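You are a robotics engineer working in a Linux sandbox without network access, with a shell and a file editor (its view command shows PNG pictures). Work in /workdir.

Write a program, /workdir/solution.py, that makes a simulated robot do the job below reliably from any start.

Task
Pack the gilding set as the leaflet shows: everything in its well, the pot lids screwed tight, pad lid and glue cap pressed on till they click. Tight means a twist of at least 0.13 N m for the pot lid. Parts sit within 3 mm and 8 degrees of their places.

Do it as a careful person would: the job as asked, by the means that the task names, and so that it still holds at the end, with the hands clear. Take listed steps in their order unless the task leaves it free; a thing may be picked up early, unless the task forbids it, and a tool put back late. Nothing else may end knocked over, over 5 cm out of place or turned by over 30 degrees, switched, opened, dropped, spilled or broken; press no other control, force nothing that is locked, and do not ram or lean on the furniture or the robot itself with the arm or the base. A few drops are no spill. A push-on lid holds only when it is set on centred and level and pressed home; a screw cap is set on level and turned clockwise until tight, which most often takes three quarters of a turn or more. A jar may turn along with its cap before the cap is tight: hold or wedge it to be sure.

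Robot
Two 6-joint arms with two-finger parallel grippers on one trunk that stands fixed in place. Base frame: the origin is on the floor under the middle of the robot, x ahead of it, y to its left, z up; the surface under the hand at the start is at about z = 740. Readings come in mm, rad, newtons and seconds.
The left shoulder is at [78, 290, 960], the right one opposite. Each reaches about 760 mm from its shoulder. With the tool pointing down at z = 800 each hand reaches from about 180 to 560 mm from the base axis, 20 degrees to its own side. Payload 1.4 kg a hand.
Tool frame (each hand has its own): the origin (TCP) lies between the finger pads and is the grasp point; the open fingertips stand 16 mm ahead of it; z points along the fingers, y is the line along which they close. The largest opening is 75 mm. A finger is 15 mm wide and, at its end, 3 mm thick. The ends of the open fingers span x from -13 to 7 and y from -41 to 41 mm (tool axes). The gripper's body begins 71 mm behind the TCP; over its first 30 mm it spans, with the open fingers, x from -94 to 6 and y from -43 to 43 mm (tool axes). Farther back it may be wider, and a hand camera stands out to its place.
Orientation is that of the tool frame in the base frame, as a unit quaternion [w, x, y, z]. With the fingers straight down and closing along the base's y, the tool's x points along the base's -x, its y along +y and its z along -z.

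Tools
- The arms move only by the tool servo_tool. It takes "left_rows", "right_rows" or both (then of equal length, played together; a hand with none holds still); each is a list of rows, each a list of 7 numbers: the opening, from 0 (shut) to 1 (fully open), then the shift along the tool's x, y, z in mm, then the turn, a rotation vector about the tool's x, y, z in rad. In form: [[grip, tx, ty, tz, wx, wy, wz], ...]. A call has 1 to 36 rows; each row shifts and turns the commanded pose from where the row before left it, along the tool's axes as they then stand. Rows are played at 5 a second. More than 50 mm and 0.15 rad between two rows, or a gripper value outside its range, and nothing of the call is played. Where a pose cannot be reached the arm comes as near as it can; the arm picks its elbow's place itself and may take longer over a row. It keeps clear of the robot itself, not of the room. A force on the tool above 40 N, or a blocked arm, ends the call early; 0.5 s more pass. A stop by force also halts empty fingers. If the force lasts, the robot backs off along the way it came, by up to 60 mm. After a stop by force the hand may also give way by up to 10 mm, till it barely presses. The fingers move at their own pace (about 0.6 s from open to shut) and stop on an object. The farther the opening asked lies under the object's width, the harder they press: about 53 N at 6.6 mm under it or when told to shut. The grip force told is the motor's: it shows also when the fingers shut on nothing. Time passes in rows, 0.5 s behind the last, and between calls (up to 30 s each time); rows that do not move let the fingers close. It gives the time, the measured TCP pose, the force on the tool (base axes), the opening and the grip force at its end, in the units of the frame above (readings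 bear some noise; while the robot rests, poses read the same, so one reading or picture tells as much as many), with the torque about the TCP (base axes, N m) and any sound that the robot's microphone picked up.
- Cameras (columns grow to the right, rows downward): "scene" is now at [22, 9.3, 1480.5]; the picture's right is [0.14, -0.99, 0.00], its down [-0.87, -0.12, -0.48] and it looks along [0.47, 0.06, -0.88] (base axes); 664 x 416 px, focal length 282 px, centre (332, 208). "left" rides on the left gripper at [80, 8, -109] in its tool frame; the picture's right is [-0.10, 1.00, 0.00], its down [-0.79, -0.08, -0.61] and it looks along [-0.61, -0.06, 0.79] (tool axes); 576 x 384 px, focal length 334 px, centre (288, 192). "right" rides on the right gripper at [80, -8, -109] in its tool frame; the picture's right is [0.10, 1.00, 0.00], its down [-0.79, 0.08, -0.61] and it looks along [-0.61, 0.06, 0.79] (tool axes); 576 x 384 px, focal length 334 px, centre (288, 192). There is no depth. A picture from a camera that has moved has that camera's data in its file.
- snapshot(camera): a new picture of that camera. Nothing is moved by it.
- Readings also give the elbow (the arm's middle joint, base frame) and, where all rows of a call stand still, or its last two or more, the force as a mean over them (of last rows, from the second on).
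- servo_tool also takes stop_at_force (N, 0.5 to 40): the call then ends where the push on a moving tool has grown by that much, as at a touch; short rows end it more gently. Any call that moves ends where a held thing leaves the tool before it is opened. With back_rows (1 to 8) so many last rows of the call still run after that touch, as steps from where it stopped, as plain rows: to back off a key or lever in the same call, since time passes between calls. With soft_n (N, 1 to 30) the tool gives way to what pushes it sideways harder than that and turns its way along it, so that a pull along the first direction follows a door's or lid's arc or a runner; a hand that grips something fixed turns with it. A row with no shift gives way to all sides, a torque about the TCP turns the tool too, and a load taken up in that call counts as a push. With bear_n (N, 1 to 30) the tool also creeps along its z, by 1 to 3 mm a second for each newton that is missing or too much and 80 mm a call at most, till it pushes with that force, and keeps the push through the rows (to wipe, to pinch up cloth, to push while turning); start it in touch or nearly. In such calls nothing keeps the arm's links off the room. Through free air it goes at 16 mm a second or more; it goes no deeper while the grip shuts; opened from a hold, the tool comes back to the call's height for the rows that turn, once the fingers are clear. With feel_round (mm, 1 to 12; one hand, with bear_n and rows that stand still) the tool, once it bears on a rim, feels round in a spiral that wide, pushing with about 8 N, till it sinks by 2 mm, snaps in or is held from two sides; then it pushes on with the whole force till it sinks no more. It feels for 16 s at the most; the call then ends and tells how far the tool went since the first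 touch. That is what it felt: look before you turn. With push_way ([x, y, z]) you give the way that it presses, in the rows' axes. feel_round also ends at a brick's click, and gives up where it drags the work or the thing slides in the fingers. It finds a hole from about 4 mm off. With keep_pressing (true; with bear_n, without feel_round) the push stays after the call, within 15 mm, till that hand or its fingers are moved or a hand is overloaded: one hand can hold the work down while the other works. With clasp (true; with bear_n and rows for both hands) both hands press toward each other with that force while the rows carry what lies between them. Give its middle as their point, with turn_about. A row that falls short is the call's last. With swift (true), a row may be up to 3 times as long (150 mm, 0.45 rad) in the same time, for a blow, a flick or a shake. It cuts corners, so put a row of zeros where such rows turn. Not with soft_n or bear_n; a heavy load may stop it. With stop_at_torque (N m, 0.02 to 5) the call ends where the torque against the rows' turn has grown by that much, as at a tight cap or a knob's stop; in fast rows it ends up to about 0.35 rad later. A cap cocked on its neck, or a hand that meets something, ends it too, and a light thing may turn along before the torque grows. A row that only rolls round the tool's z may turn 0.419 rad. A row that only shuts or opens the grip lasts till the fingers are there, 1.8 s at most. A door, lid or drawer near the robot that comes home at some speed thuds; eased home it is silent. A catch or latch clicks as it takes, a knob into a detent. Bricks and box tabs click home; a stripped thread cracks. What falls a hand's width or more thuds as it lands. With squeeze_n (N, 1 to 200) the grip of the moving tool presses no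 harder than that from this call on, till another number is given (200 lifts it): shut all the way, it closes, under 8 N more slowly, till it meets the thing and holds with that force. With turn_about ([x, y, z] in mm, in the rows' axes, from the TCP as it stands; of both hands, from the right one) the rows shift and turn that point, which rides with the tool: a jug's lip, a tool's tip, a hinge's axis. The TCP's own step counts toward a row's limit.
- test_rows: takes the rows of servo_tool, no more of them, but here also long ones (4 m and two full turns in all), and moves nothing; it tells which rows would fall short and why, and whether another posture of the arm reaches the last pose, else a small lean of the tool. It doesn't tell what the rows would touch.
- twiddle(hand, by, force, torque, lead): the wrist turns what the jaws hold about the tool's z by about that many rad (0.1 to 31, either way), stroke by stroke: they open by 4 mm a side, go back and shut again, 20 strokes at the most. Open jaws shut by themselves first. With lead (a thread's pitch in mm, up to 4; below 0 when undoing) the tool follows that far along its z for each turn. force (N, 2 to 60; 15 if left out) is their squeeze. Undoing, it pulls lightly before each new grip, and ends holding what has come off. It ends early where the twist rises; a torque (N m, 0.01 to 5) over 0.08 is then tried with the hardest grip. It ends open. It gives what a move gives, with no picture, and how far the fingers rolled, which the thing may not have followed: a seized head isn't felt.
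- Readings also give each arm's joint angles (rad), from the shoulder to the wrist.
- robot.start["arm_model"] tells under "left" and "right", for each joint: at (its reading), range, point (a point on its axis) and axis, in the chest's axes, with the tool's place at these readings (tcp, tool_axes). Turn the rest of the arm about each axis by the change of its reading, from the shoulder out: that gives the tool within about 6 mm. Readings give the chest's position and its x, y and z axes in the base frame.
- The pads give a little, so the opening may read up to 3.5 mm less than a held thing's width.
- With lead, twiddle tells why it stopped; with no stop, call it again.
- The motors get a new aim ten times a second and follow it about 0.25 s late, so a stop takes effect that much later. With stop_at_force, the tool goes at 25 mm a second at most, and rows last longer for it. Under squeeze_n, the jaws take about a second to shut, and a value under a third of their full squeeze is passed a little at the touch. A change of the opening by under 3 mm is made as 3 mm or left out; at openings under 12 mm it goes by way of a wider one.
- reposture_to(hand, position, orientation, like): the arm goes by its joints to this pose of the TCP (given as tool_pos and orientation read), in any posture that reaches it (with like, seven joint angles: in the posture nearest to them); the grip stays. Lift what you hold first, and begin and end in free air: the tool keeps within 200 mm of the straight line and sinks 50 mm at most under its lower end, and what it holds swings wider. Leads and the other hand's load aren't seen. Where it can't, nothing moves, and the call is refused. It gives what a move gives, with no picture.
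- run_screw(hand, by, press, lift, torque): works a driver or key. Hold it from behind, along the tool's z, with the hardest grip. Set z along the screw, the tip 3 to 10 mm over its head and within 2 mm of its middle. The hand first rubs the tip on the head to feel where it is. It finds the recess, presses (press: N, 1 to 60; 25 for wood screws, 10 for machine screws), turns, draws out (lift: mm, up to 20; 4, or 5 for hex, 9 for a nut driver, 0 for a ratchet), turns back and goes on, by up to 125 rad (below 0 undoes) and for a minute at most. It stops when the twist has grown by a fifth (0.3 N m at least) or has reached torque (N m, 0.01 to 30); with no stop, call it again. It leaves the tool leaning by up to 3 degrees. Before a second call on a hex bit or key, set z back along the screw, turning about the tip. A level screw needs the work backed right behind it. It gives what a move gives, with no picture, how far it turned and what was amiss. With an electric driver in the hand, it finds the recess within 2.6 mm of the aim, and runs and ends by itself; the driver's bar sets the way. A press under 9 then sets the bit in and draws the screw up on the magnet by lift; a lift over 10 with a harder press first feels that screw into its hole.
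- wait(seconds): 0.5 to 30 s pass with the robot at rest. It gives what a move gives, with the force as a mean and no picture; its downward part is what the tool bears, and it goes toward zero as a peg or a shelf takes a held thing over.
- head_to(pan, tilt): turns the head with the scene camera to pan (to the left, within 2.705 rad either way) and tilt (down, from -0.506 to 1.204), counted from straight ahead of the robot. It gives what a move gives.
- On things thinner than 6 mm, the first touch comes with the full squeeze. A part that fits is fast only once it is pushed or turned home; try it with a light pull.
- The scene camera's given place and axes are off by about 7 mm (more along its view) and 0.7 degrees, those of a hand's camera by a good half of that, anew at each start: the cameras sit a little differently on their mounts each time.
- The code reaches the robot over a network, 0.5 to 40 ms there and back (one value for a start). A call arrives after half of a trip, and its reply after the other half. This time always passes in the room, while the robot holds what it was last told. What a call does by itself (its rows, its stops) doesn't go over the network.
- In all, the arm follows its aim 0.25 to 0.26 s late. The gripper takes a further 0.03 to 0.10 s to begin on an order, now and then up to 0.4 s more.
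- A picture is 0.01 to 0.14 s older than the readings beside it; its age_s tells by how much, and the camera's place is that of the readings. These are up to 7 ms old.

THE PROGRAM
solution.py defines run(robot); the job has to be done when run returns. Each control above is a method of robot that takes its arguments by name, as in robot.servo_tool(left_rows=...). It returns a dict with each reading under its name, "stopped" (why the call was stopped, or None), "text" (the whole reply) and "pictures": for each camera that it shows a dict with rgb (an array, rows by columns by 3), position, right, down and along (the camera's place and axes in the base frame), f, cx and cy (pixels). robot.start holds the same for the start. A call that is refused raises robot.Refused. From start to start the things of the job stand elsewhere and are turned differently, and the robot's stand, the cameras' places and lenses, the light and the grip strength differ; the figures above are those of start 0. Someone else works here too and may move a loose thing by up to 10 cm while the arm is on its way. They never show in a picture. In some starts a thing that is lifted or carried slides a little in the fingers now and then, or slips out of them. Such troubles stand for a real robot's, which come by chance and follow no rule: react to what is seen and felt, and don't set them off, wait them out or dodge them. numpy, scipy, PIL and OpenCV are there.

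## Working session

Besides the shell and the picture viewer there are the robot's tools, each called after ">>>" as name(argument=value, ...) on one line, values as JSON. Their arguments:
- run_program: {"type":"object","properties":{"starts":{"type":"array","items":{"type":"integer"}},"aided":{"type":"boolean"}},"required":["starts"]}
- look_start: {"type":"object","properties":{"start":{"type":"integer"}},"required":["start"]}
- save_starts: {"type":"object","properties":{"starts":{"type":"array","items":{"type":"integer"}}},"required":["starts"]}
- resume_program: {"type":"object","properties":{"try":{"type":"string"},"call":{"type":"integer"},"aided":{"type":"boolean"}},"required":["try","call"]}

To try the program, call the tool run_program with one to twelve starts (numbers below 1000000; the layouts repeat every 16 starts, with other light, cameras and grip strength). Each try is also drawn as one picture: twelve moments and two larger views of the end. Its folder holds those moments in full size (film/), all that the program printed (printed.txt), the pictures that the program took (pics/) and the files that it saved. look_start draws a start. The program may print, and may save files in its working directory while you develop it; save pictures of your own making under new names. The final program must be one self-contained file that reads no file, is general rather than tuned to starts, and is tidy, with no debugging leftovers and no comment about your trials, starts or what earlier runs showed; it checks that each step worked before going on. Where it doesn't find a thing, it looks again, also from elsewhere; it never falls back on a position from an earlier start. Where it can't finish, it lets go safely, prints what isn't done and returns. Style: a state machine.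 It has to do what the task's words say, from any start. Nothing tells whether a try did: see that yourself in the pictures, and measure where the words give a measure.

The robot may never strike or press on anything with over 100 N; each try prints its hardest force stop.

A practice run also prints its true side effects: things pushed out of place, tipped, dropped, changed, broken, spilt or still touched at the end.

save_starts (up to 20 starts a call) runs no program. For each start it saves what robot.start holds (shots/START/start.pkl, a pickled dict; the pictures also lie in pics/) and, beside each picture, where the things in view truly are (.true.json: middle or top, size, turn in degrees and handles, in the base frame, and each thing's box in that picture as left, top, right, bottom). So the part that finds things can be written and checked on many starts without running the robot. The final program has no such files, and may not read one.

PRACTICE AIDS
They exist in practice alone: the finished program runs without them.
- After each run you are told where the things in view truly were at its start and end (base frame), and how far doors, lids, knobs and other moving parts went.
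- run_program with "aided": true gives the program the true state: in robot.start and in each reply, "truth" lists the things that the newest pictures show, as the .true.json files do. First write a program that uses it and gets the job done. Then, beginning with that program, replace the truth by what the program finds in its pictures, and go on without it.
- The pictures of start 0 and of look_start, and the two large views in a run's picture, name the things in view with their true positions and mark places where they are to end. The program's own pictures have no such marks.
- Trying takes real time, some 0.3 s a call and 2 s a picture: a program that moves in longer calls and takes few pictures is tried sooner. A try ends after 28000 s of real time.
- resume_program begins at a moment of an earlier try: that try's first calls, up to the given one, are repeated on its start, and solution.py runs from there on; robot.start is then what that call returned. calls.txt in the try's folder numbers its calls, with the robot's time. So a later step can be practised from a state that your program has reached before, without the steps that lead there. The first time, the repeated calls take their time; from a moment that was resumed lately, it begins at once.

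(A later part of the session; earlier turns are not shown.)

View /workdir/runs/003_start10/film.png

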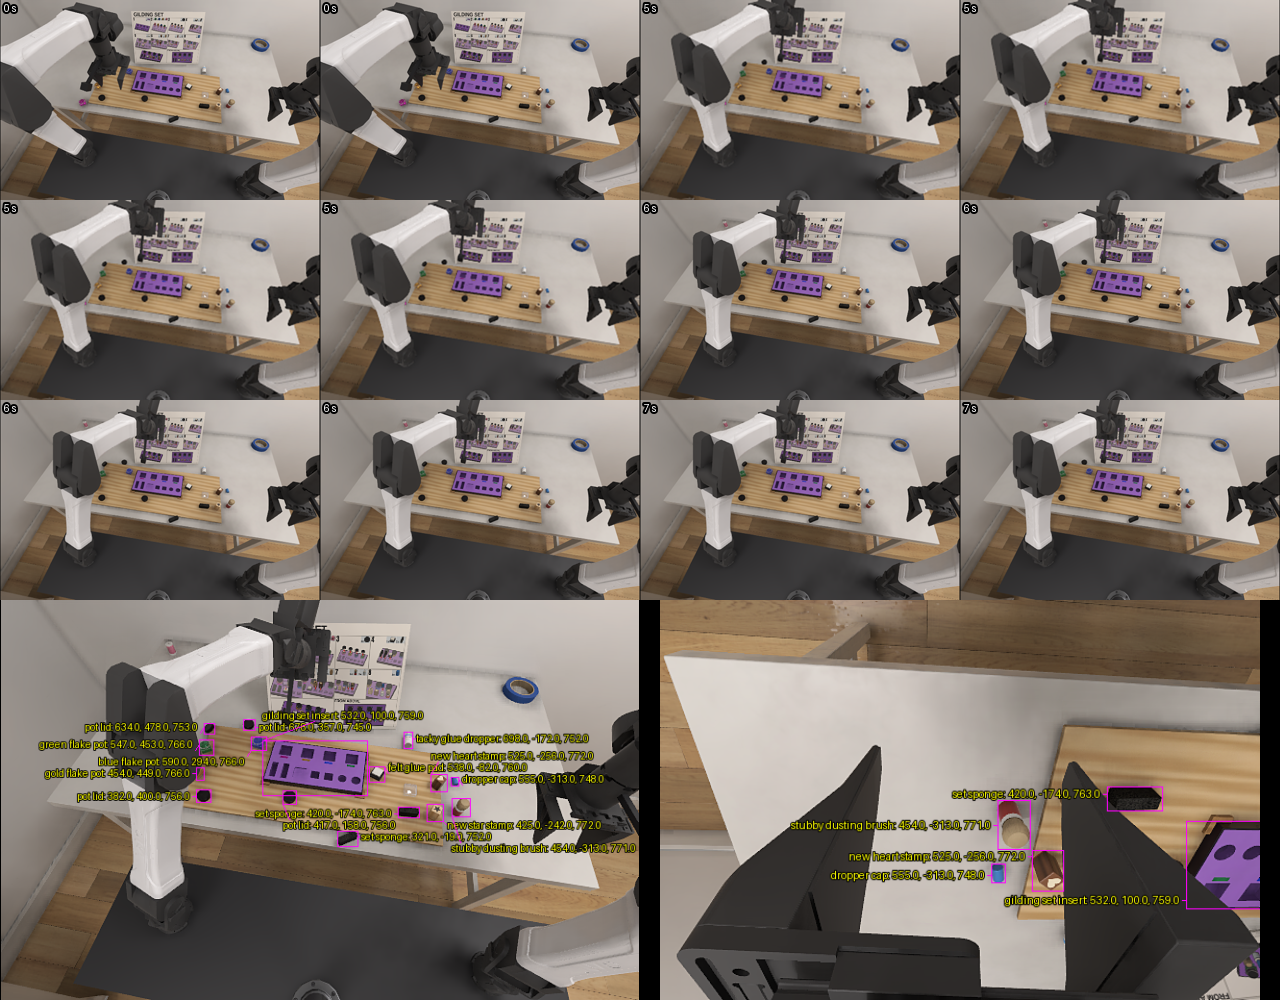

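```bash
cd /workdir; python3 -c "
import cv2,numpy as np
ims=[cv2.imread(f'runs/003_start10/pics/{n}_left.png')[::-1,::-1] for n in ['003','005','008','010']]
M=np.vstack([np.hstack(ims[:2]),np.hstack(ims[2:])])
cv2.imwrite('v/a.png',cv2.resize(M,None,fx=1.6,fy=1.6,interpolation=cv2.INTER_CUBIC))
"
```

```text
(no output)
```

View /workdir/v/a.png

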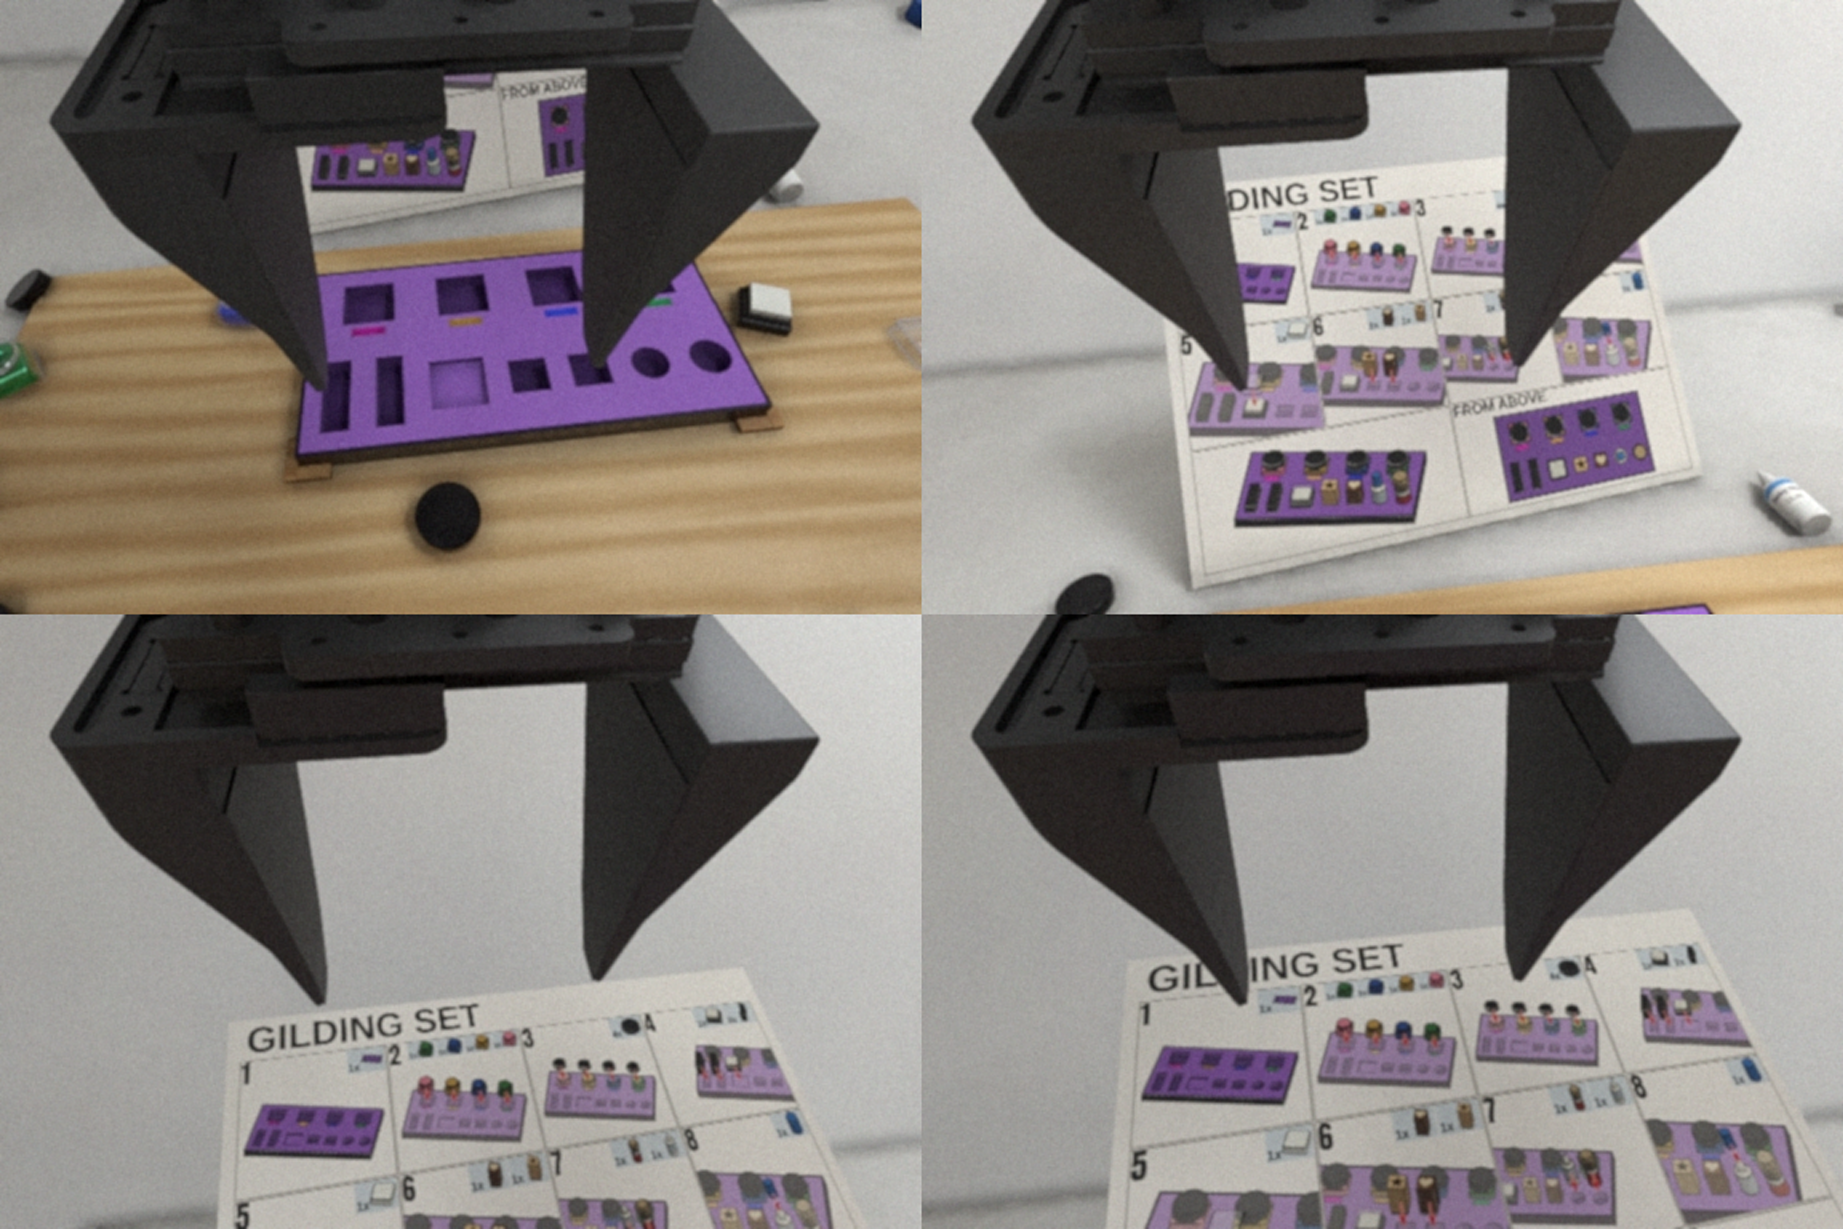

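```bash
mkdir -p /workdir/dev; cd /workdir; cat > dev/base.py <<'EOF'
import time, pickle, numpy as np
from scipy.spatial.transform import Rotation as Rot
DOWN=np.diag([-1.,1,-1])
def rv(v): return Rot.from_rotvec(v).as_matrix()
def vr(R): return Rot.from_matrix(R).as_rotvec()
def Rx(a): return rv([a,0,0])
def Ry(a): return rv([0,a,0])
def Rz(a): return rv([0,0,a])
def T(R=np.eye(3),p=(0,0,0)):
    M=np.eye(4); M[:3,:3]=R; M[:3,3]=p; return M
inv=np.linalg.inv
def pose(r,h):
    q=r[h+'_orientation']
    return T(Rot.from_quat([q[1],q[2],q[3],q[0]]).as_matrix(), r[h+'_tool_pos'])
def campose(p):
    R=np.array([p['right'],p['down'],p['along']]).T
    return T(Rot.from_matrix(R).as_matrix(),p['position'])
class Dev:
    def __init__(s,robot):
        s.robot=robot; s.r=robot.start; s.cmd={h:pose(s.r,h) for h in('left','right')}; s.g={h:min(1,s.r[h+'_grip_width']/75) for h in s.cmd}; s.log=[]
    def rows(s,A,B,g,step=40,astep=0.12,hold=0):
        w=vr(A[:3,:3].T@B[:3,:3]); d=B[:3,3]-A[:3,3]
        n=int(max(1,np.ceil(np.linalg.norm(d)/step),np.ceil(np.linalg.norm(w)/astep)))
        rows=[[g,*((A[:3,:3]@rv(w*i/n)).T@d/n),*(w/n)] for i in range(n)]+[[g,0,0,0,0,0,0]]*hold
        return [[float(x) for x in r] for r in rows]
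    def go(s,h,B,g=None,step=40,astep=0.12,hold=0,**kw):
        if g is not None: s.g[h]=g
        rows=s.rows(s.cmd[h],B,s.g[h],step,astep,hold)
        for i in range(0,len(rows),36):
            s.r=s.robot.servo_tool(**{h+'_rows':rows[i:i+36]},**kw)
            if s.r['stopped']: print('STOPPED',s.r['stopped']); break
        s.cmd[h]=B.copy()
        return s.r
    def err(s,h):
        P=pose(s.r,h); B=s.cmd[h]
        return np.round(P[:3,3]-B[:3,3],1), np.round(np.degrees(vr(P[:3,:3]@B[:3,:3].T)),2)
    def snap(s,c,tag=''):
        r=s.robot.snapshot(camera=c)
        s.log.append(dict(cam=c,tag=tag,pic=r['pictures'][c],r={k:v for k,v in s.r.items() if k not in('pictures','truth')},truth=r.get('truth'),cmd={k:v.copy() for k,v in s.cmd.items()}))
        return r['pictures'][c]
    def save(s): pickle.dump(s.log,open('log.pkl','wb'))

# kinematics
SIDE={'left':1,'right':-1}
LIM=np.array([[-2.58309,3.01942],[-1.53589,2.05949],[0.03491,3.05433],[-1.53589,1.53589],[0.03491,3.10669],[-2.05949,2.05949]])
def fk_model(m,q,chest=(0,0,960)):
    M=np.eye(4)
    for i in range(7):
        a=np.array(m['axis'][i]); p=np.array(m['point'][i])
        if np.linalg.norm(a)<.5: continue
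        R=rv(a/np.linalg.norm(a)*(q[i]-m['at'][i])); M=M@T(R,p-R@p)
    return T(p=chest)@M@T(Rot.from_matrix(np.array(m['tool_axes']).T).as_matrix(),m['tcp'])
def ik(h,P):
    s=SIDE[h]; R=P[:3,:3]; W=P[:3,3]+R@np.array([-44.,0,-166.4])-np.array([60,300*s,960.])
    az=np.arctan2(W[1],W[0]); Ra=Rz(az).T@R; z=Ra[:,2]
    yaw=np.arcsin(np.clip(z[1],-1,1)); pitch=np.arctan2(z[0],z[2])%(2*np.pi)
    r=np.hypot(W[0],W[1])-20-73.9*np.sin(pitch); hz=W[2]-73.9*np.cos(pitch)
    c=(r*r+hz*hz-264**2-252.2**2)/(2*264*252.2)
    e=np.arccos(np.clip(c,-1,1))
    q2=np.arctan2(r,hz)-np.arctan2(252.2*np.sin(e),264+252.2*np.cos(e))
    q4=e+0.2402; q5=pitch-q2-q4
    Rr=(Ry(pitch)@Rx(-yaw)).T@Ra; roll=np.arctan2(Rr[1,0],Rr[0,0])
    return np.array([-s*az,q2,q4,q5,np.pi/2+s*yaw*-1,-s*roll]), 516.2-np.hypot(r,hz)
EOF
python3 -c "
import sys; sys.path.insert(0,'dev')
from base import *
np.set_printoptions(precision=3,suppress=True)
d=pickle.load(open('shots/0/start.pkl','rb'))
rng=np.random.default_rng(0)
for h in ('left','right'):
  m=d['arm_model'][h]
  for i in range(4):
    q=np.array(m['at'])+rng.uniform(-.5,.5,7)*(i>0); q[2]=0
    P=fk_model(m,q); print(h,np.delete(q,2),ik(h,P))
"
```

```text
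left [0.504 0.215 1.447 1.476 1.566 0.501] (array([0.504, 0.215, 1.447, 1.476, 1.576, 0.501]), np.float64(91.1528619508972))
left [0.733 0.259 1.763 0.979 1.923 0.035] (array([0.734, 0.259, 1.763, 0.979, 1.219, 0.035]), np.float64(142.4696907482562))
left [ 0.734 -0.109  1.489  1.276  1.488  0.029] (array([ 0.734, -0.109,  1.489,  1.276,  1.653,  0.029]), np.float64(97.29987708632638))
left [0.128 0.386 1.563 1.36  2.063 0.982] (array([0.128, 0.386, 1.563, 1.36 , 1.079, 0.982]), np.float64(108.76718231373366))
right [0.511 0.223 1.606 1.298 1.574 0.512] (array([0.511, 0.224, 1.606, 1.298, 1.568, 0.512]), np.float64(115.65248946804155))
right [0.321 0.209 2.04  1.156 1.645 0.333] (array([0.321, 0.21 , 2.04 , 1.156, 1.497, 0.334]), np.float64(195.11093362880553))
right [0.605 0.061 1.996 1.025 1.697 0.096] (array([0.605, 0.062, 1.996, 1.025, 1.445, 0.096]), np.float64(186.34060350212678))
right [0.844 0.51  1.983 0.857 1.41  0.162] (array([0.844, 0.511, 1.982, 0.857, 1.732, 0.162]), np.float64(183.60932012689437))
```

```bash
cd /workdir; sed -i 's/np.pi\/2+s\*yaw\*-1/np.pi\/2+s*yaw/' dev/base.py; cat > solution.py <<'EOF'
import sys; sys.path.insert(0,'/workdir/dev')
from base import *
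def run(robot):
    d=Dev(robot)
    park={'left':T(DOWN,[250,480,1000]),'right':T(DOWN,[250,-480,1000])}
    for h in park: d.go(h,park[h],hold=1)
    d.snap('scene','park')
    tray=[t for t in d.log[-1]['truth'] if 'insert' in t['name']][0]; print(tray)
    c=np.array(tray['centre'])
    rng=np.random.default_rng(int(d.r['left_tool_pos'][0]*10))
    for h in ('left','right'):
        s=SIDE[h]
        d.go(h,T(DOWN,[c[0]-60,c[1]+s*60,930]))
        k=0
        while k<16:
            p=c+[rng.uniform(-90,60),rng.uniform(-120,120),rng.uniform(60,170)]
            R=Rz(rng.uniform(-1.3,1.3))@Ry(rng.uniform(-.55,.3))@Rx(rng.uniform(-.25,.25))@DOWN
            q,m=ik(h,T(R,p))
            if m<5 or (q<LIM[:,0]+.05).any() or (q>LIM[:,1]-.05).any(): continue
            d.go(h,T(R,p),hold=2); print(h,k,np.round(p),round(m),d.err(h)); d.snap(h,'tray'); k+=1
            if k%4==0: d.snap('scene','arm')
        d.go(h,T(DOWN,[c[0]-100,c[1]+s*60,900]),hold=2)
        B=d.cmd[h].copy()
        for dx in ([1,0,0],[1,0,0],[1,0,0],[1,0,0],[-1,0,0],[-1,0,0],[-1,0,0],[-1,0,0],[0,0,-1],[0,0,-1],[0,0,-1],[0,0,1],[0,0,1],[0,0,1],[0,0,0],[0,0,0]):
            B[:3,3]+=dx; d.go(h,B); print(dx,np.round(B[:3,3],1),d.r[h+'_tool_pos'],d.r[h+'_ft_force'])
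        for g in (0.75,0.5,0.25,0.0,1.0):
            d.go(h,B,g=g,hold=3); d.snap(h,'grip'); print(g,d.r[h+'_grip_width'],d.r[h+'_grip_force'])
        d.go(h,park[h])
    d.save()
EOF
```

```text
(no output)
```

>>> run_program(starts=[0,14], aided=true)

```text
start 0: the program crashed; ended at 5 s after 3 calls; force stops 0; side effects: none; picture: runs/004_start0/film.png
truly, at the start (base frame, mm): magenta flake pot middle [598.0, 124.0, 766.0], turned -96.0 degrees; gold flake pot middle [398.0, 407.0, 766.0], turned 132.0 degrees; blue flake pot middle [422.0, 301.0, 766.0], turned -143.0 degrees; green flake pot middle [308.0, 442.0, 760.0], turned 102.0 degrees; set sponge middle [547.0, -198.0, 763.0], turned -128.0 degrees; set sponge middle [326.0, -236.0, 763.0], turned 66.0 degrees; felt glue pad middle [280.0, -93.0, 757.0], turned -145.0 degrees; new star stamp middle [402.0, -303.0, 772.0], turned 57.0 degrees; new heart stamp middle [474.0, -274.0, 772.0], turned -1.0 degrees; tacky glue dropper middle [320.0, -342.0, 770.0], turned -133.0 degrees; stubby dusting brush middle [362.0, -62.0, 782.0], turned -108.0 degrees; pot lid middle [332.0, 350.0, 756.0], turned -90.0 degrees; pot lid middle [356.0, 74.0, 756.0], turned 113.0 degrees; pot lid middle [357.0, 261.0, 756.0], turned -108.0 degrees; pot lid middle [507.0, 480.0, 745.0], turned -99.0 degrees; glue pad lid middle [447.0, -230.0, 757.0], turned -90.0 degrees
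truly, at the end (base frame, mm): magenta flake pot middle [598.0, 124.0, 766.0], turned -96.0 degrees; gold flake pot middle [398.0, 407.0, 766.0], turned 132.0 degrees; blue flake pot middle [422.0, 301.0, 766.0], turned -143.0 degrees; green flake pot middle [308.0, 442.0, 760.0], turned 102.0 degrees; set sponge middle [547.0, -198.0, 763.0], turned -128.0 degrees; set sponge middle [326.0, -236.0, 763.0], turned 66.0 degrees; felt glue pad middle [280.0, -93.0, 757.0], turned -145.0 degrees; new star stamp middle [402.0, -303.0, 772.0], turned 57.0 degrees; new heart stamp middle [474.0, -274.0, 772.0], turned -1.0 degrees; tacky glue dropper middle [320.0, -342.0, 770.0], turned -133.0 degrees; stubby dusting brush middle [362.0, -62.0, 782.0], turned -108.0 degrees; pot lid middle [332.0, 350.0, 756.0], turned -90.0 degrees; pot lid middle [356.0, 74.0, 756.0], turned 113.0 degrees; pot lid middle [357.0, 261.0, 756.0], turned -108.0 degrees; pot lid middle [507.0, 480.0, 745.0], turned -99.0 degrees; glue pad lid middle [447.0, -230.0, 757.0], turned -90.0 degrees
Traceback (most recent call last):
  File "solution.py", line 8, in run
    tray=[t for t in d.log[-1]['truth'] if 'insert' in t['name']][0]; print(tray)
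         ~~~~~~~~~~~~~~~~~~~~~~~~~~~~~~~~~~~~~~~~~~~~~~~~~~~~~~~~^^^
IndexError: list index out of range

start 14: the program crashed; ended at 5 s after 3 calls; force stops 0; side effects: none; picture: runs/004_start14/film.png
truly, at the start (base frame, mm): magenta flake pot middle [565.0, 94.0, 762.0], turned 28.0 degrees; gold flake pot middle [367.0, 339.0, 766.0], turned 27.0 degrees; blue flake pot middle [249.0, 385.0, 762.0], turned 49.0 degrees; green flake pot middle [247.0, 29.0, 766.0], turned -55.0 degrees; set sponge middle [548.0, -214.0, 763.0], turned -144.0 degrees; set sponge middle [297.0, -265.0, 763.0], turned -90.0 degrees; felt glue pad middle [455.0, -246.0, 760.0], turned 59.0 degrees; new star stamp middle [356.0, -341.0, 772.0], turned -134.0 degrees; new heart stamp middle [422.0, -346.0, 772.0], turned 141.0 degrees; tacky glue dropper middle [544.0, 36.0, 781.0], turned -79.0 degrees; stubby dusting brush middle [549.0, -388.0, 771.0], turned 76.0 degrees; pot lid middle [282.0, 300.0, 756.0], turned -90.0 degrees; pot lid middle [235.0, 205.0, 754.0], turned -111.0 degrees; pot lid middle [539.0, 305.0, 756.0], turned -161.0 degrees; pot lid middle [545.0, 186.0, 756.0], turned 105.0 degrees; glue pad lid middle [397.0, -280.0, 757.0], turned -90.0 degrees
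truly, at the end (base frame, mm): magenta flake pot middle [565.0, 94.0, 762.0], turned 28.0 degrees; gold flake pot middle [367.0, 339.0, 766.0], turned 27.0 degrees; blue flake pot middle [249.0, 385.0, 762.0], turned 49.0 degrees; green flake pot middle [247.0, 29.0, 766.0], turned -55.0 degrees; set sponge middle [548.0, -214.0, 763.0], turned -144.0 degrees; set sponge middle [297.0, -265.0, 763.0], turned -90.0 degrees; felt glue pad middle [455.0, -246.0, 760.0], turned 59.0 degrees; new star stamp middle [356.0, -341.0, 772.0], turned -134.0 degrees; new heart stamp middle [422.0, -346.0, 772.0], turned 141.0 degrees; tacky glue dropper middle [544.0, 36.0, 781.0], turned -79.0 degrees; stubby dusting brush middle [549.0, -388.0, 771.0], turned 76.0 degrees; pot lid middle [282.0, 300.0, 756.0], turned -90.0 degrees; pot lid middle [235.0, 205.0, 754.0], turned -111.0 degrees; pot lid middle [539.0, 305.0, 756.0], turned -161.0 degrees; pot lid middle [545.0, 186.0, 756.0], turned 105.0 degrees; glue pad lid middle [397.0, -280.0, 757.0], turned -90.0 degrees
Traceback (most recent call last):
  File "solution.py", line 8, in run
    tray=[t for t in d.log[-1]['truth'] if 'insert' in t['name']][0]; print(tray)
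         ~~~~~~~~~~~~~~~~~~~~~~~~~~~~~~~~~~~~~~~~~~~~~~~~~~~~~~~~^^^
IndexError: list index out of range
```

```bash
cd /workdir; cat >> dev/base.py <<'EOF'
import cv2
def backproj(pic,uv,z,C=None):
    C=campose(pic) if C is None else C
    uv=np.asarray(uv,float); d=np.stack([(uv[...,0]-pic['cx'])/pic['f'],(uv[...,1]-pic['cy'])/pic['f'],np.ones(uv.shape[:-1])],-1)@C[:3,:3].T
    return C[:3,3]+d*((z-C[2,3])/d[...,2])[...,None]
def project(pic,P,C=None):
    C=campose(pic) if C is None else C
    q=(np.asarray(P,float)-C[:3,3])@C[:3,:3]
    return np.stack([pic['cx']+pic['f']*q[...,0]/q[...,2],pic['cy']+pic['f']*q[...,1]/q[...,2]],-1)
def purple(rgb):
    f=rgb.astype(np.float32)+8
    return (f[...,2]/f[...,1]>1.45)&(f[...,0]/f[...,1]>1.2)&(f[...,2]>f[...,0]*.95)
def tray_centre(pic):
    n,lab,st,ce=cv2.connectedComponentsWithStats(purple(pic['rgb']).astype(np.uint8))
    i=1+np.argmax(st[1:,4]); ys,xs=np.nonzero(lab==i)
    P=backproj(pic,np.c_[xs,ys],768)[:,:2].astype(np.float32)
    r=cv2.minAreaRect(P); print(r)
    return np.array([*r[0],759])
EOF
python3 - <<'EOF'
s=open('solution.py').read()
s=s.replace("""    tray=[t for t in d.log[-1]['truth'] if 'insert' in t['name']][0]; print(tray)
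    c=np.array(tray['centre'])
""","""    c=tray_centre(d.log[-1]['pic'])
""")
open('solution.py','w').write(s)
EOF
```

```text
(no output)
```

>>> run_program(starts=[0,14], aided=true)

```text
start 0: the program ran to its end; ended at 138 s after 133 calls; force stops 0; side effects: none; picture: runs/005_start0/film.png
truly, at the start (base frame, mm): magenta flake pot middle [598.0, 124.0, 766.0], turned -96.0 degrees; gold flake pot middle [398.0, 407.0, 766.0], turned 132.0 degrees; blue flake pot middle [422.0, 301.0, 766.0], turned -143.0 degrees; green flake pot middle [308.0, 442.0, 760.0], turned 102.0 degrees; set sponge middle [547.0, -198.0, 763.0], turned -128.0 degrees; set sponge middle [326.0, -236.0, 763.0], turned 66.0 degrees; felt glue pad middle [280.0, -93.0, 757.0], turned -145.0 degrees; new star stamp middle [402.0, -303.0, 772.0], turned 57.0 degrees; new heart stamp middle [474.0, -274.0, 772.0], turned -1.0 degrees; tacky glue dropper middle [320.0, -342.0, 770.0], turned -133.0 degrees; stubby dusting brush middle [362.0, -62.0, 782.0], turned -108.0 degrees; pot lid middle [332.0, 350.0, 756.0], turned -90.0 degrees; pot lid middle [356.0, 74.0, 756.0], turned 113.0 degrees; pot lid middle [357.0, 261.0, 756.0], turned -108.0 degrees; pot lid middle [507.0, 480.0, 745.0], turned -99.0 degrees; glue pad lid middle [447.0, -230.0, 757.0], turned -90.0 degrees
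truly, at the end (base frame, mm): magenta flake pot middle [598.0, 124.0, 766.0], turned -96.0 degrees; gold flake pot middle [398.0, 407.0, 766.0], turned 132.0 degrees; blue flake pot middle [422.0, 301.0, 766.0], turned -143.0 degrees; green flake pot middle [308.0, 442.0, 760.0], turned 102.0 degrees; set sponge middle [547.0, -198.0, 763.0], turned -128.0 degrees; set sponge middle [326.0, -236.0, 763.0], turned 66.0 degrees; felt glue pad middle [280.0, -93.0, 757.0], turned -145.0 degrees; new star stamp middle [402.0, -303.0, 772.0], turned 57.0 degrees; new heart stamp middle [474.0, -274.0, 772.0], turned -1.0 degrees; tacky glue dropper middle [320.0, -342.0, 770.0], turned -133.0 degrees; stubby dusting brush middle [362.0, -62.0, 782.0], turned -108.0 degrees; pot lid middle [332.0, 350.0, 756.0], turned -90.0 degrees; pot lid middle [356.0, 74.0, 756.0], turned 113.0 degrees; pot lid middle [357.0, 261.0, 756.0], turned -108.0 degrees; pot lid middle [507.0, 480.0, 745.0], turned -99.0 degrees; glue pad lid middle [447.0, -230.0, 757.0], turned -90.0 degrees
95 (array([-18.1, -47.6,   6.9]), array([ 0.39, -0.05, -0.18]))
right 2 [428.  26. 871.] 42 (array([-16. , -46.6,   5.8]), array([ 0.16, -0.36, -0.33]))
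right 3 [414.  57. 831.] 36 (array([-18.8, -46.3,   2.3]), array([-0.65,  0.07,  0.31]))
right 4 [413. -42. 912.] 49 (array([-19. , -43.9,   3. ]), array([ 0.04,  0.21, -0.37]))
right 5 [473.   8. 906.] 20 (array([-17.1, -48.6,   5.6]), array([ 0.24,  0.09, -0.03]))
right 6 [459.  74. 853.] 31 (array([-18.7, -46.5,  -0.8]), array([-0.38,  0.07,  0.49]))
right 7 [444.   2. 857.] 60 (array([-16.7, -46.6,   0.9]), array([-0.16,  0.64, -0.4 ]))
right 8 [410.  47. 898.] 46 (array([-18.7, -44.7,  -0.7]), array([-0.31,  0.48,  0.43]))
right 9 [540.  26. 888.] 7 (array([-18.7, -47.7,   4. ]), array([-0.02, -0.1 , -0.19]))
right 10 [404.  -7. 877.] 46 (array([-19.9, -47.2,   1.3]), array([-0.48,  0.24,  0.43]))
right 11 [404. 110. 891.] 26 (array([-17.7, -47.9,   6.5]), array([ 0.04,  0.09, -0.39]))
right 12 [407. 101. 858.] 32 (array([-17.6, -46.2,   8.1]), array([0.33, 0.09, 0.07]))
right 13 [478. -10. 919.] 57 (array([-19.4, -45.4,   1.9]), array([-0.33,  0.32, -0.14]))
right 14 [468.  -3. 829.] 75 (array([-18.9, -45.8,   8.3]), array([ 0.27, -0.34,  0.31]))
right 15 [468.  26. 894.] 54 (array([-17.9, -47.7,   1. ]), array([-0.1 ,  0.44, -0.23]))
[1, 0, 0] [391.8   3.6 900. ] [373.5, -41.2, 906.4] [-0.9, -0.5, -0.1]
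[1, 0, 0] [392.8   3.6 900. ] [375.1, -41.7, 906.4] [-2.5, -0.9, -1.0]
[1, 0, 0] [393.8   3.6 900. ] [376.7, -42.1, 905.9] [-4.6, -3.2, -2.5]
[1, 0, 0] [394.8   3.6 900. ] [377.6, -42.2, 905.6] [-1.7, 0.1, -1.1]
[-1, 0, 0] [393.8   3.6 900. ] [377.5, -42.1, 905.5] [0.8, 0.6, 0.2]
[-1, 0, 0] [392.8   3.6 900. ] [375.3, -42.9, 904.0] [-0.6, -0.8, -0.2]
[-1, 0, 0] [391.8   3.6 900. ] [374.2, -43.7, 902.8] [2.2, 1.9, 0.6]
[-1, 0, 0] [390.8   3.6 900. ] [373.1, -43.6, 902.6] [1.4, 2.0, 0.5]
[0, 0, -1] [390.8   3.6 899. ] [372.6, -44.4, 900.5] [2.3, 0.8, -0.6]
[0, 0, -1] [390.8   3.6 898. ] [372.7, -44.4, 900.4] [0.7, 1.1, 0.0]
[0, 0, -1] [390.8   3.6 897. ] [373.5, -44.0, 900.2] [2.0, 1.7, -0.1]
[0, 0, 1] [390.8   3.6 898. ] [372.2, -44.0, 900.1] [2.2, 0.8, 0.1]
[0, 0, 1] [390.8   3.6 899. ] [371.2, -43.6, 900.5] [-3.2, -4.8, -1.1]
[0, 0, 1] [390.8   3.6 900. ] [373.2, -43.5, 903.0] [-0.6, -0.6, -1.0]
[0, 0, 0] [390.8   3.6 900. ] [373.3, -43.4, 903.1] [-0.4, 0.1, 0.0]
[0, 0, 0] [390.8   3.6 900. ] [373.3, -43.4, 903.1] [-0.3, -0.2, -1.1]
0.75 56.1 0.2
0.5 38.0 0.0
0.25 19.1 0.1
0.0 0.0 41.5
1.0 74.9 0.1

start 14: the program ran to its end; ended at 142 s after 133 calls; force stops 0; side effects: none; picture: runs/005_start14/film.png
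truly, at the start (base frame, mm): magenta flake pot middle [565.0, 94.0, 762.0], turned 28.0 degrees; gold flake pot middle [367.0, 339.0, 766.0], turned 27.0 degrees; blue flake pot middle [249.0, 385.0, 762.0], turned 49.0 degrees; green flake pot middle [247.0, 29.0, 766.0], turned -55.0 degrees; set sponge middle [548.0, -214.0, 763.0], turned -144.0 degrees; set sponge middle [297.0, -265.0, 763.0], turned -90.0 degrees; felt glue pad middle [455.0, -246.0, 760.0], turned 59.0 degrees; new star stamp middle [356.0, -341.0, 772.0], turned -134.0 degrees; new heart stamp middle [422.0, -346.0, 772.0], turned 141.0 degrees; tacky glue dropper middle [544.0, 36.0, 781.0], turned -79.0 degrees; stubby dusting brush middle [549.0, -388.0, 771.0], turned 76.0 degrees; pot lid middle [282.0, 300.0, 756.0], turned -90.0 degrees; pot lid middle [235.0, 205.0, 754.0], turned -111.0 degrees; pot lid middle [539.0, 305.0, 756.0], turned -161.0 degrees; pot lid middle [545.0, 186.0, 756.0], turned 105.0 degrees; glue pad lid middle [397.0, -280.0, 757.0], turned -90.0 degrees
truly, at the end (base frame, mm): magenta flake pot middle [565.0, 94.0, 762.0], turned 28.0 degrees; gold flake pot middle [367.0, 339.0, 766.0], turned 27.0 degrees; blue flake pot middle [249.0, 385.0, 762.0], turned 49.0 degrees; green flake pot middle [247.0, 29.0, 766.0], turned -55.0 degrees; set sponge middle [548.0, -214.0, 763.0], turned -144.0 degrees; set sponge middle [297.0, -265.0, 763.0], turned -90.0 degrees; felt glue pad middle [455.0, -246.0, 760.0], turned 59.0 degrees; new star stamp middle [356.0, -341.0, 772.0], turned -134.0 degrees; new heart stamp middle [422.0, -346.0, 772.0], turned 141.0 degrees; tacky glue dropper middle [544.0, 36.0, 781.0], turned -79.0 degrees; stubby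 dusting brush middle [549.0, -388.0, 771.0], turned 76.0 degrees; pot lid middle [282.0, 300.0, 756.0], turned -90.0 degrees; pot lid middle [235.0, 205.0, 754.0], turned -111.0 degrees; pot lid middle [539.0, 305.0, 756.0], turned -161.0 degrees; pot lid middle [545.0, 186.0, 756.0], turned 105.0 degrees; glue pad lid middle [397.0, -280.0, 757.0], turned -90.0 degrees
 ,  1.9]), array([0.38, 0.01, 0.19]))
right 1 [354. -65. 825.] 133 (array([-1.4, -0.5, -1.4]), array([-0.17,  0.19, -0.  ]))
right 2 [392.  11. 842.] 86 (array([-0.3, -1.1,  1.6]), array([ 0.48, -0.18,  0.11]))
right 3 [416.  -9. 820.] 105 (array([-1.2, -1.3, -2.8]), array([-0.67,  0.19,  0.5 ]))
right 4 [455. -79. 864.] 57 (array([ 0.8, -0. ,  1.8]), array([-0.07, -0.53, -0.33]))
right 5 [371. 111. 869.] 23 (array([0.2, 0.8, 3.8]), array([ 0.58, -0.32,  0.42]))
right 6 [483. -80. 819.] 10 (array([ 0.9, -1.5,  1.9]), array([ 0.04, -0.46,  0.35]))
right 7 [356.  27. 893.] 92 (array([-1.3, -0.3, -2.6]), array([0.14, 0.18, 0.33]))
right 8 [406.  27. 828.] 15 (array([0.4, 0.1, 2.1]), array([-0.18, -0.81, -0.16]))
right 9 [421.  30. 846.] 93 (array([ 0.1, -2.5, -2.9]), array([-0.4 ,  0.4 , -0.54]))
right 10 [375.  62. 846.] 31 (array([ 1.1, -1.5,  1.2]), array([ 0.11, -0.18,  0.24]))
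right 11 [419.   1. 873.] 40 (array([-0.3, -0.4,  2.4]), array([-0.04, -0.24, -0.23]))
right 12 [454. -25. 840.] 6 (array([0.2, 0.2, 3.3]), array([ 0.44, -0.35, -0.15]))
right 13 [426.  54. 893.] 95 (array([-0.1, -1.7, -1. ]), array([-0.02,  0.29,  0.25]))
right 14 [484.  61. 858.] 18 (array([-0.6,  0. ,  3.5]), array([ 0.19, -0.57,  0.54]))
right 15 [449.  -8. 853.] 10 (array([0.4, 0.3, 2.8]), array([ 0.19, -0.27, -0.  ]))
[1, 0, 0] [340.3 -43.  900. ] [339.2, -45.3, 900.0] [1.3, -0.9, 0.4]
[1, 0, 0] [341.3 -43.  900. ] [338.4, -45.0, 899.8] [-5.1, -4.8, -2.0]
[1, 0, 0] [342.3 -43.  900. ] [340.0, -44.6, 900.7] [-1.2, -0.8, 0.1]
[1, 0, 0] [343.3 -43.  900. ] [341.4, -45.3, 901.1] [-5.8, -4.0, -2.3]
[-1, 0, 0] [342.3 -43.  900. ] [341.1, -44.6, 901.6] [0.3, -0.7, 0.4]
[-1, 0, 0] [341.3 -43.  900. ] [340.9, -44.1, 901.6] [1.0, 0.9, 0.6]
[-1, 0, 0] [340.3 -43.  900. ] [339.4, -44.8, 900.4] [2.3, 1.3, -0.4]
[-1, 0, 0] [339.3 -43.  900. ] [339.0, -45.0, 900.0] [2.0, 0.9, 0.8]
[0, 0, -1] [339.3 -43.  899. ] [338.0, -45.4, 898.1] [-4.7, -4.3, -1.4]
[0, 0, -1] [339.3 -43.  898. ] [338.9, -44.9, 898.2] [1.2, -0.4, 0.3]
[0, 0, -1] [339.3 -43.  897. ] [338.9, -44.4, 897.6] [1.7, 2.1, 1.2]
[0, 0, 1] [339.3 -43.  898. ] [338.9, -44.8, 897.7] [0.8, 0.3, -0.2]
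[0, 0, 1] [339.3 -43.  899. ] [338.9, -44.8, 897.8] [1.8, 1.1, 0.3]
[0, 0, 1] [339.3 -43.  900. ] [338.8, -44.9, 897.9] [1.3, 0.9, 0.5]
[0, 0, 0] [339.3 -43.  900. ] [338.8, -44.9, 897.9] [0.8, 0.5, -0.4]
[0, 0, 0] [339.3 -43.  900. ] [338.8, -44.9, 898.0] [0.3, 0.9, -0.4]
0.75 55.9 0.1
0.5 38.1 0.0
0.25 19.0 0.1
0.0 0.0 42.9
1.0 74.6 0.0
```

```bash
cd /workdir; head -18 runs/005_start0/printed.txt | cut -c1-150; sed -n 38,42p runs/005_start0/printed.txt| cut -c1-150; python3 -c "
import pickle,cv2,numpy as np
L=pickle.load(open('runs/005_start0/log.pkl','rb'))
for e in L:
    if e['cam']=='right' and e['tag']=='tray': print(e['r']['text']); break
ims=[e['pic']['rgb'][::-1,::-1,::-1] for e in L if e['tag']=='tray']
ims=ims[:6]+ims[16:22]
M=np.vstack([np.hstack(ims[i*3:i*3+3]) for i in range(4)])
cv2.imwrite('v/a.png',M)
" | grep -v '^left' 
```

```text
((490.7969970703125, 63.62403869628906), (283.1873474121094, 143.33978271484375), 89.84302520751953)
left 0 [410. 107. 920.] 166 (array([-0.2,  1.4, -2. ]), array([-0.04,  0.25,  0.63]))
left 1 [461. -19. 879.] 70 (array([1.2, 0.5, 3.5]), array([-0.42,  0.07,  0.38]))
left 2 [488.  57. 899.] 5 (array([ 0.3, -0.3,  1.5]), array([ 0.12, -0.54, -0.32]))
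left 3 [441.  47. 851.] 59 (array([ 0.7, -1.6,  2.5]), array([-0.26, -0.19, -0.17]))
left 4 [449. 123. 858.] 80 (array([-1.5,  0.1, -2. ]), array([ 0.15, -0.02, -0.  ]))
left 5 [445.  48. 839.] 51 (array([ 1.2, -0.9,  1.7]), array([-0.56, -0.38, -0.31]))
left 6 [469.  98. 832.] 64 (array([-2.3, -1.2, -1.9]), array([ 0.19,  0.19, -0.3 ]))
left 7 [426.  -9. 890.] 66 (array([ 0.3,  0.8, -5.3]), array([0.48, 0.72, 0.29]))
left 8 [518. 126. 848.] 22 (array([ 0.2, -1.6,  2.8]), array([-0.26, -0.41,  0.27]))
left 9 [471.  71. 872.] 73 (array([ 2.1,  0.6, -3.2]), array([0.29, 0.18, 0.24]))
left 10 [462.  16. 886.] 82 (array([-1. , -2.1, -2.3]), array([ 0.19,  0.36, -0.51]))
left 11 [444. 158. 827.] 167 (array([-0.3,  0.2, -1.6]), array([ 0.25,  0.33, -0.45]))
left 12 [408.  16. 850.] 73 (array([1.8, 2.5, 2.6]), array([ 0.04, -0.39, -0.14]))
left 13 [495.  54. 876.] 28 (array([-1.7, -1.6,  1.9]), array([-0.31, -0.17, -0.02]))
left 14 [476. 160. 841.] 161 (array([-0.3, -0.4, -2.3]), array([-0.  ,  0.35, -0.24]))
left 15 [530. 126. 893.] 45 (array([-1. , -0.9,  0.8]), array([ 0.12, -0.25,  0.07]))
[1, 0, 0] [391.8 123.6 900. ] [389.6, 124.1, 897.9] [-1.3, 0.7, -1.2]
1.0 74.9 0.0
right 0 [497. -46. 920.] 43 (array([-20.4, -46.7,   2.7]), array([-0.41,  0.58, -0.36]))
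right 1 [424. -27. 835.] 95 (array([-18.1, -47.6,   6.9]), array([ 0.39, -0.05, -0.18]))
right 2 [428.  26. 871.] 42 (array([-16. , -46.6,   5.8]), array([ 0.16, -0.36, -0.33]))
right 3 [414.  57. 831.] 36 (array([-18.8, -46.3,   2.3]), array([-0.65,  0.07,  0.31]))
time_s: 74.9
right_tool_pos: [476.8, -92.4, 922.8]
right_orientation: [0.168, -0.037, 0.981, 0.09]
right_ft_force: [2.6, 1.0, 0.4]
right_mean force: [5.0, 2.2, 0.91]
right_wrist_torque: [-0.03, 0.02, -0.02]
right_grip_width: 74.9
right_grip_force: 0.1
right_joint angles: [0.414, 0.572, 0.0, 1.323, 0.864, 1.527, 0.346]
right_elbow: [209.0, -234.1, 1182.0]
right joints allow a turn about the tool's z of: [1.745, -2.443]
chest position: [0.1, -0.0, 960.1]
chest axes: [[1.0, 0.0, 0.0], [0.0, 1.0, 0.0], [0.0, 0.0, 1.0]]
head pan, tilt: [0.136, 1.075]
```

View /workdir/v/a.png

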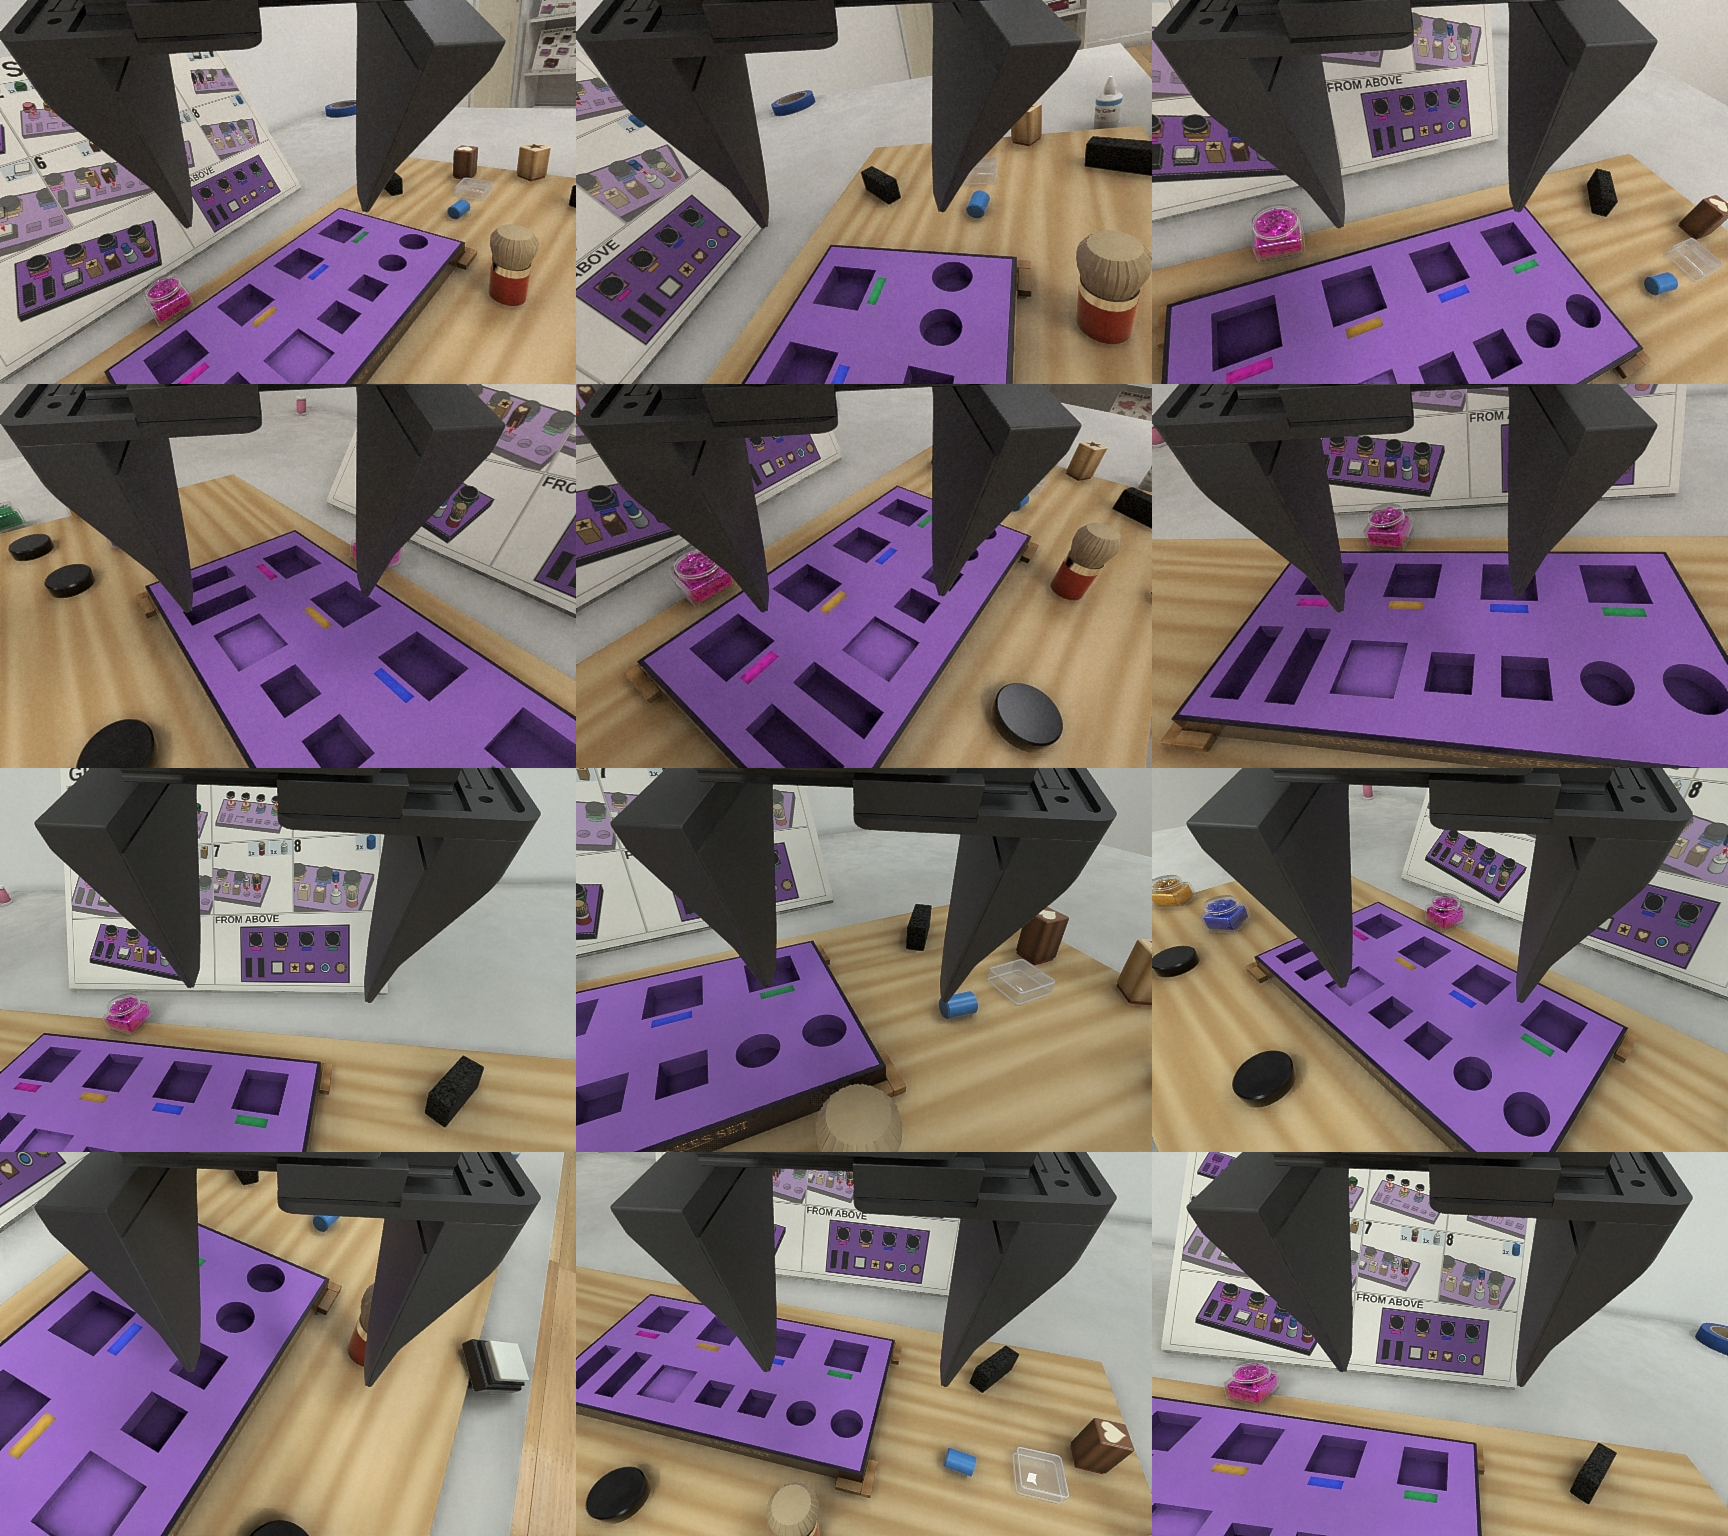

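```bash
cd /workdir; python3 -c "
import pickle,cv2,numpy as np,sys
sys.path.insert(0,'dev')
L=pickle.load(open('runs/005_start0/log.pkl','rb'))
ims=[e['pic']['rgb'][::-1,::-1,::-1] for e in L if e['tag']=='tray']
M=np.vstack([np.hstack([cv2.resize(i,None,fx=.5,fy=.5,interpolation=cv2.INTER_AREA) for i in ims[k*6:k*6+6]]) for k in range(5)])
cv2.imwrite('v/b.png',M)
a=cv2.resize(ims[1][170:350,0:180],None,fx=5,fy=5,interpolation=cv2.INTER_CUBIC)
b=cv2.resize(ims[2][50:230,170:350],None,fx=5,fy=5,interpolation=cv2.INTER_CUBIC)
cv2.imwrite('v/a.png',np.hstack([a,b]))
"
```

```text
(no output)
```

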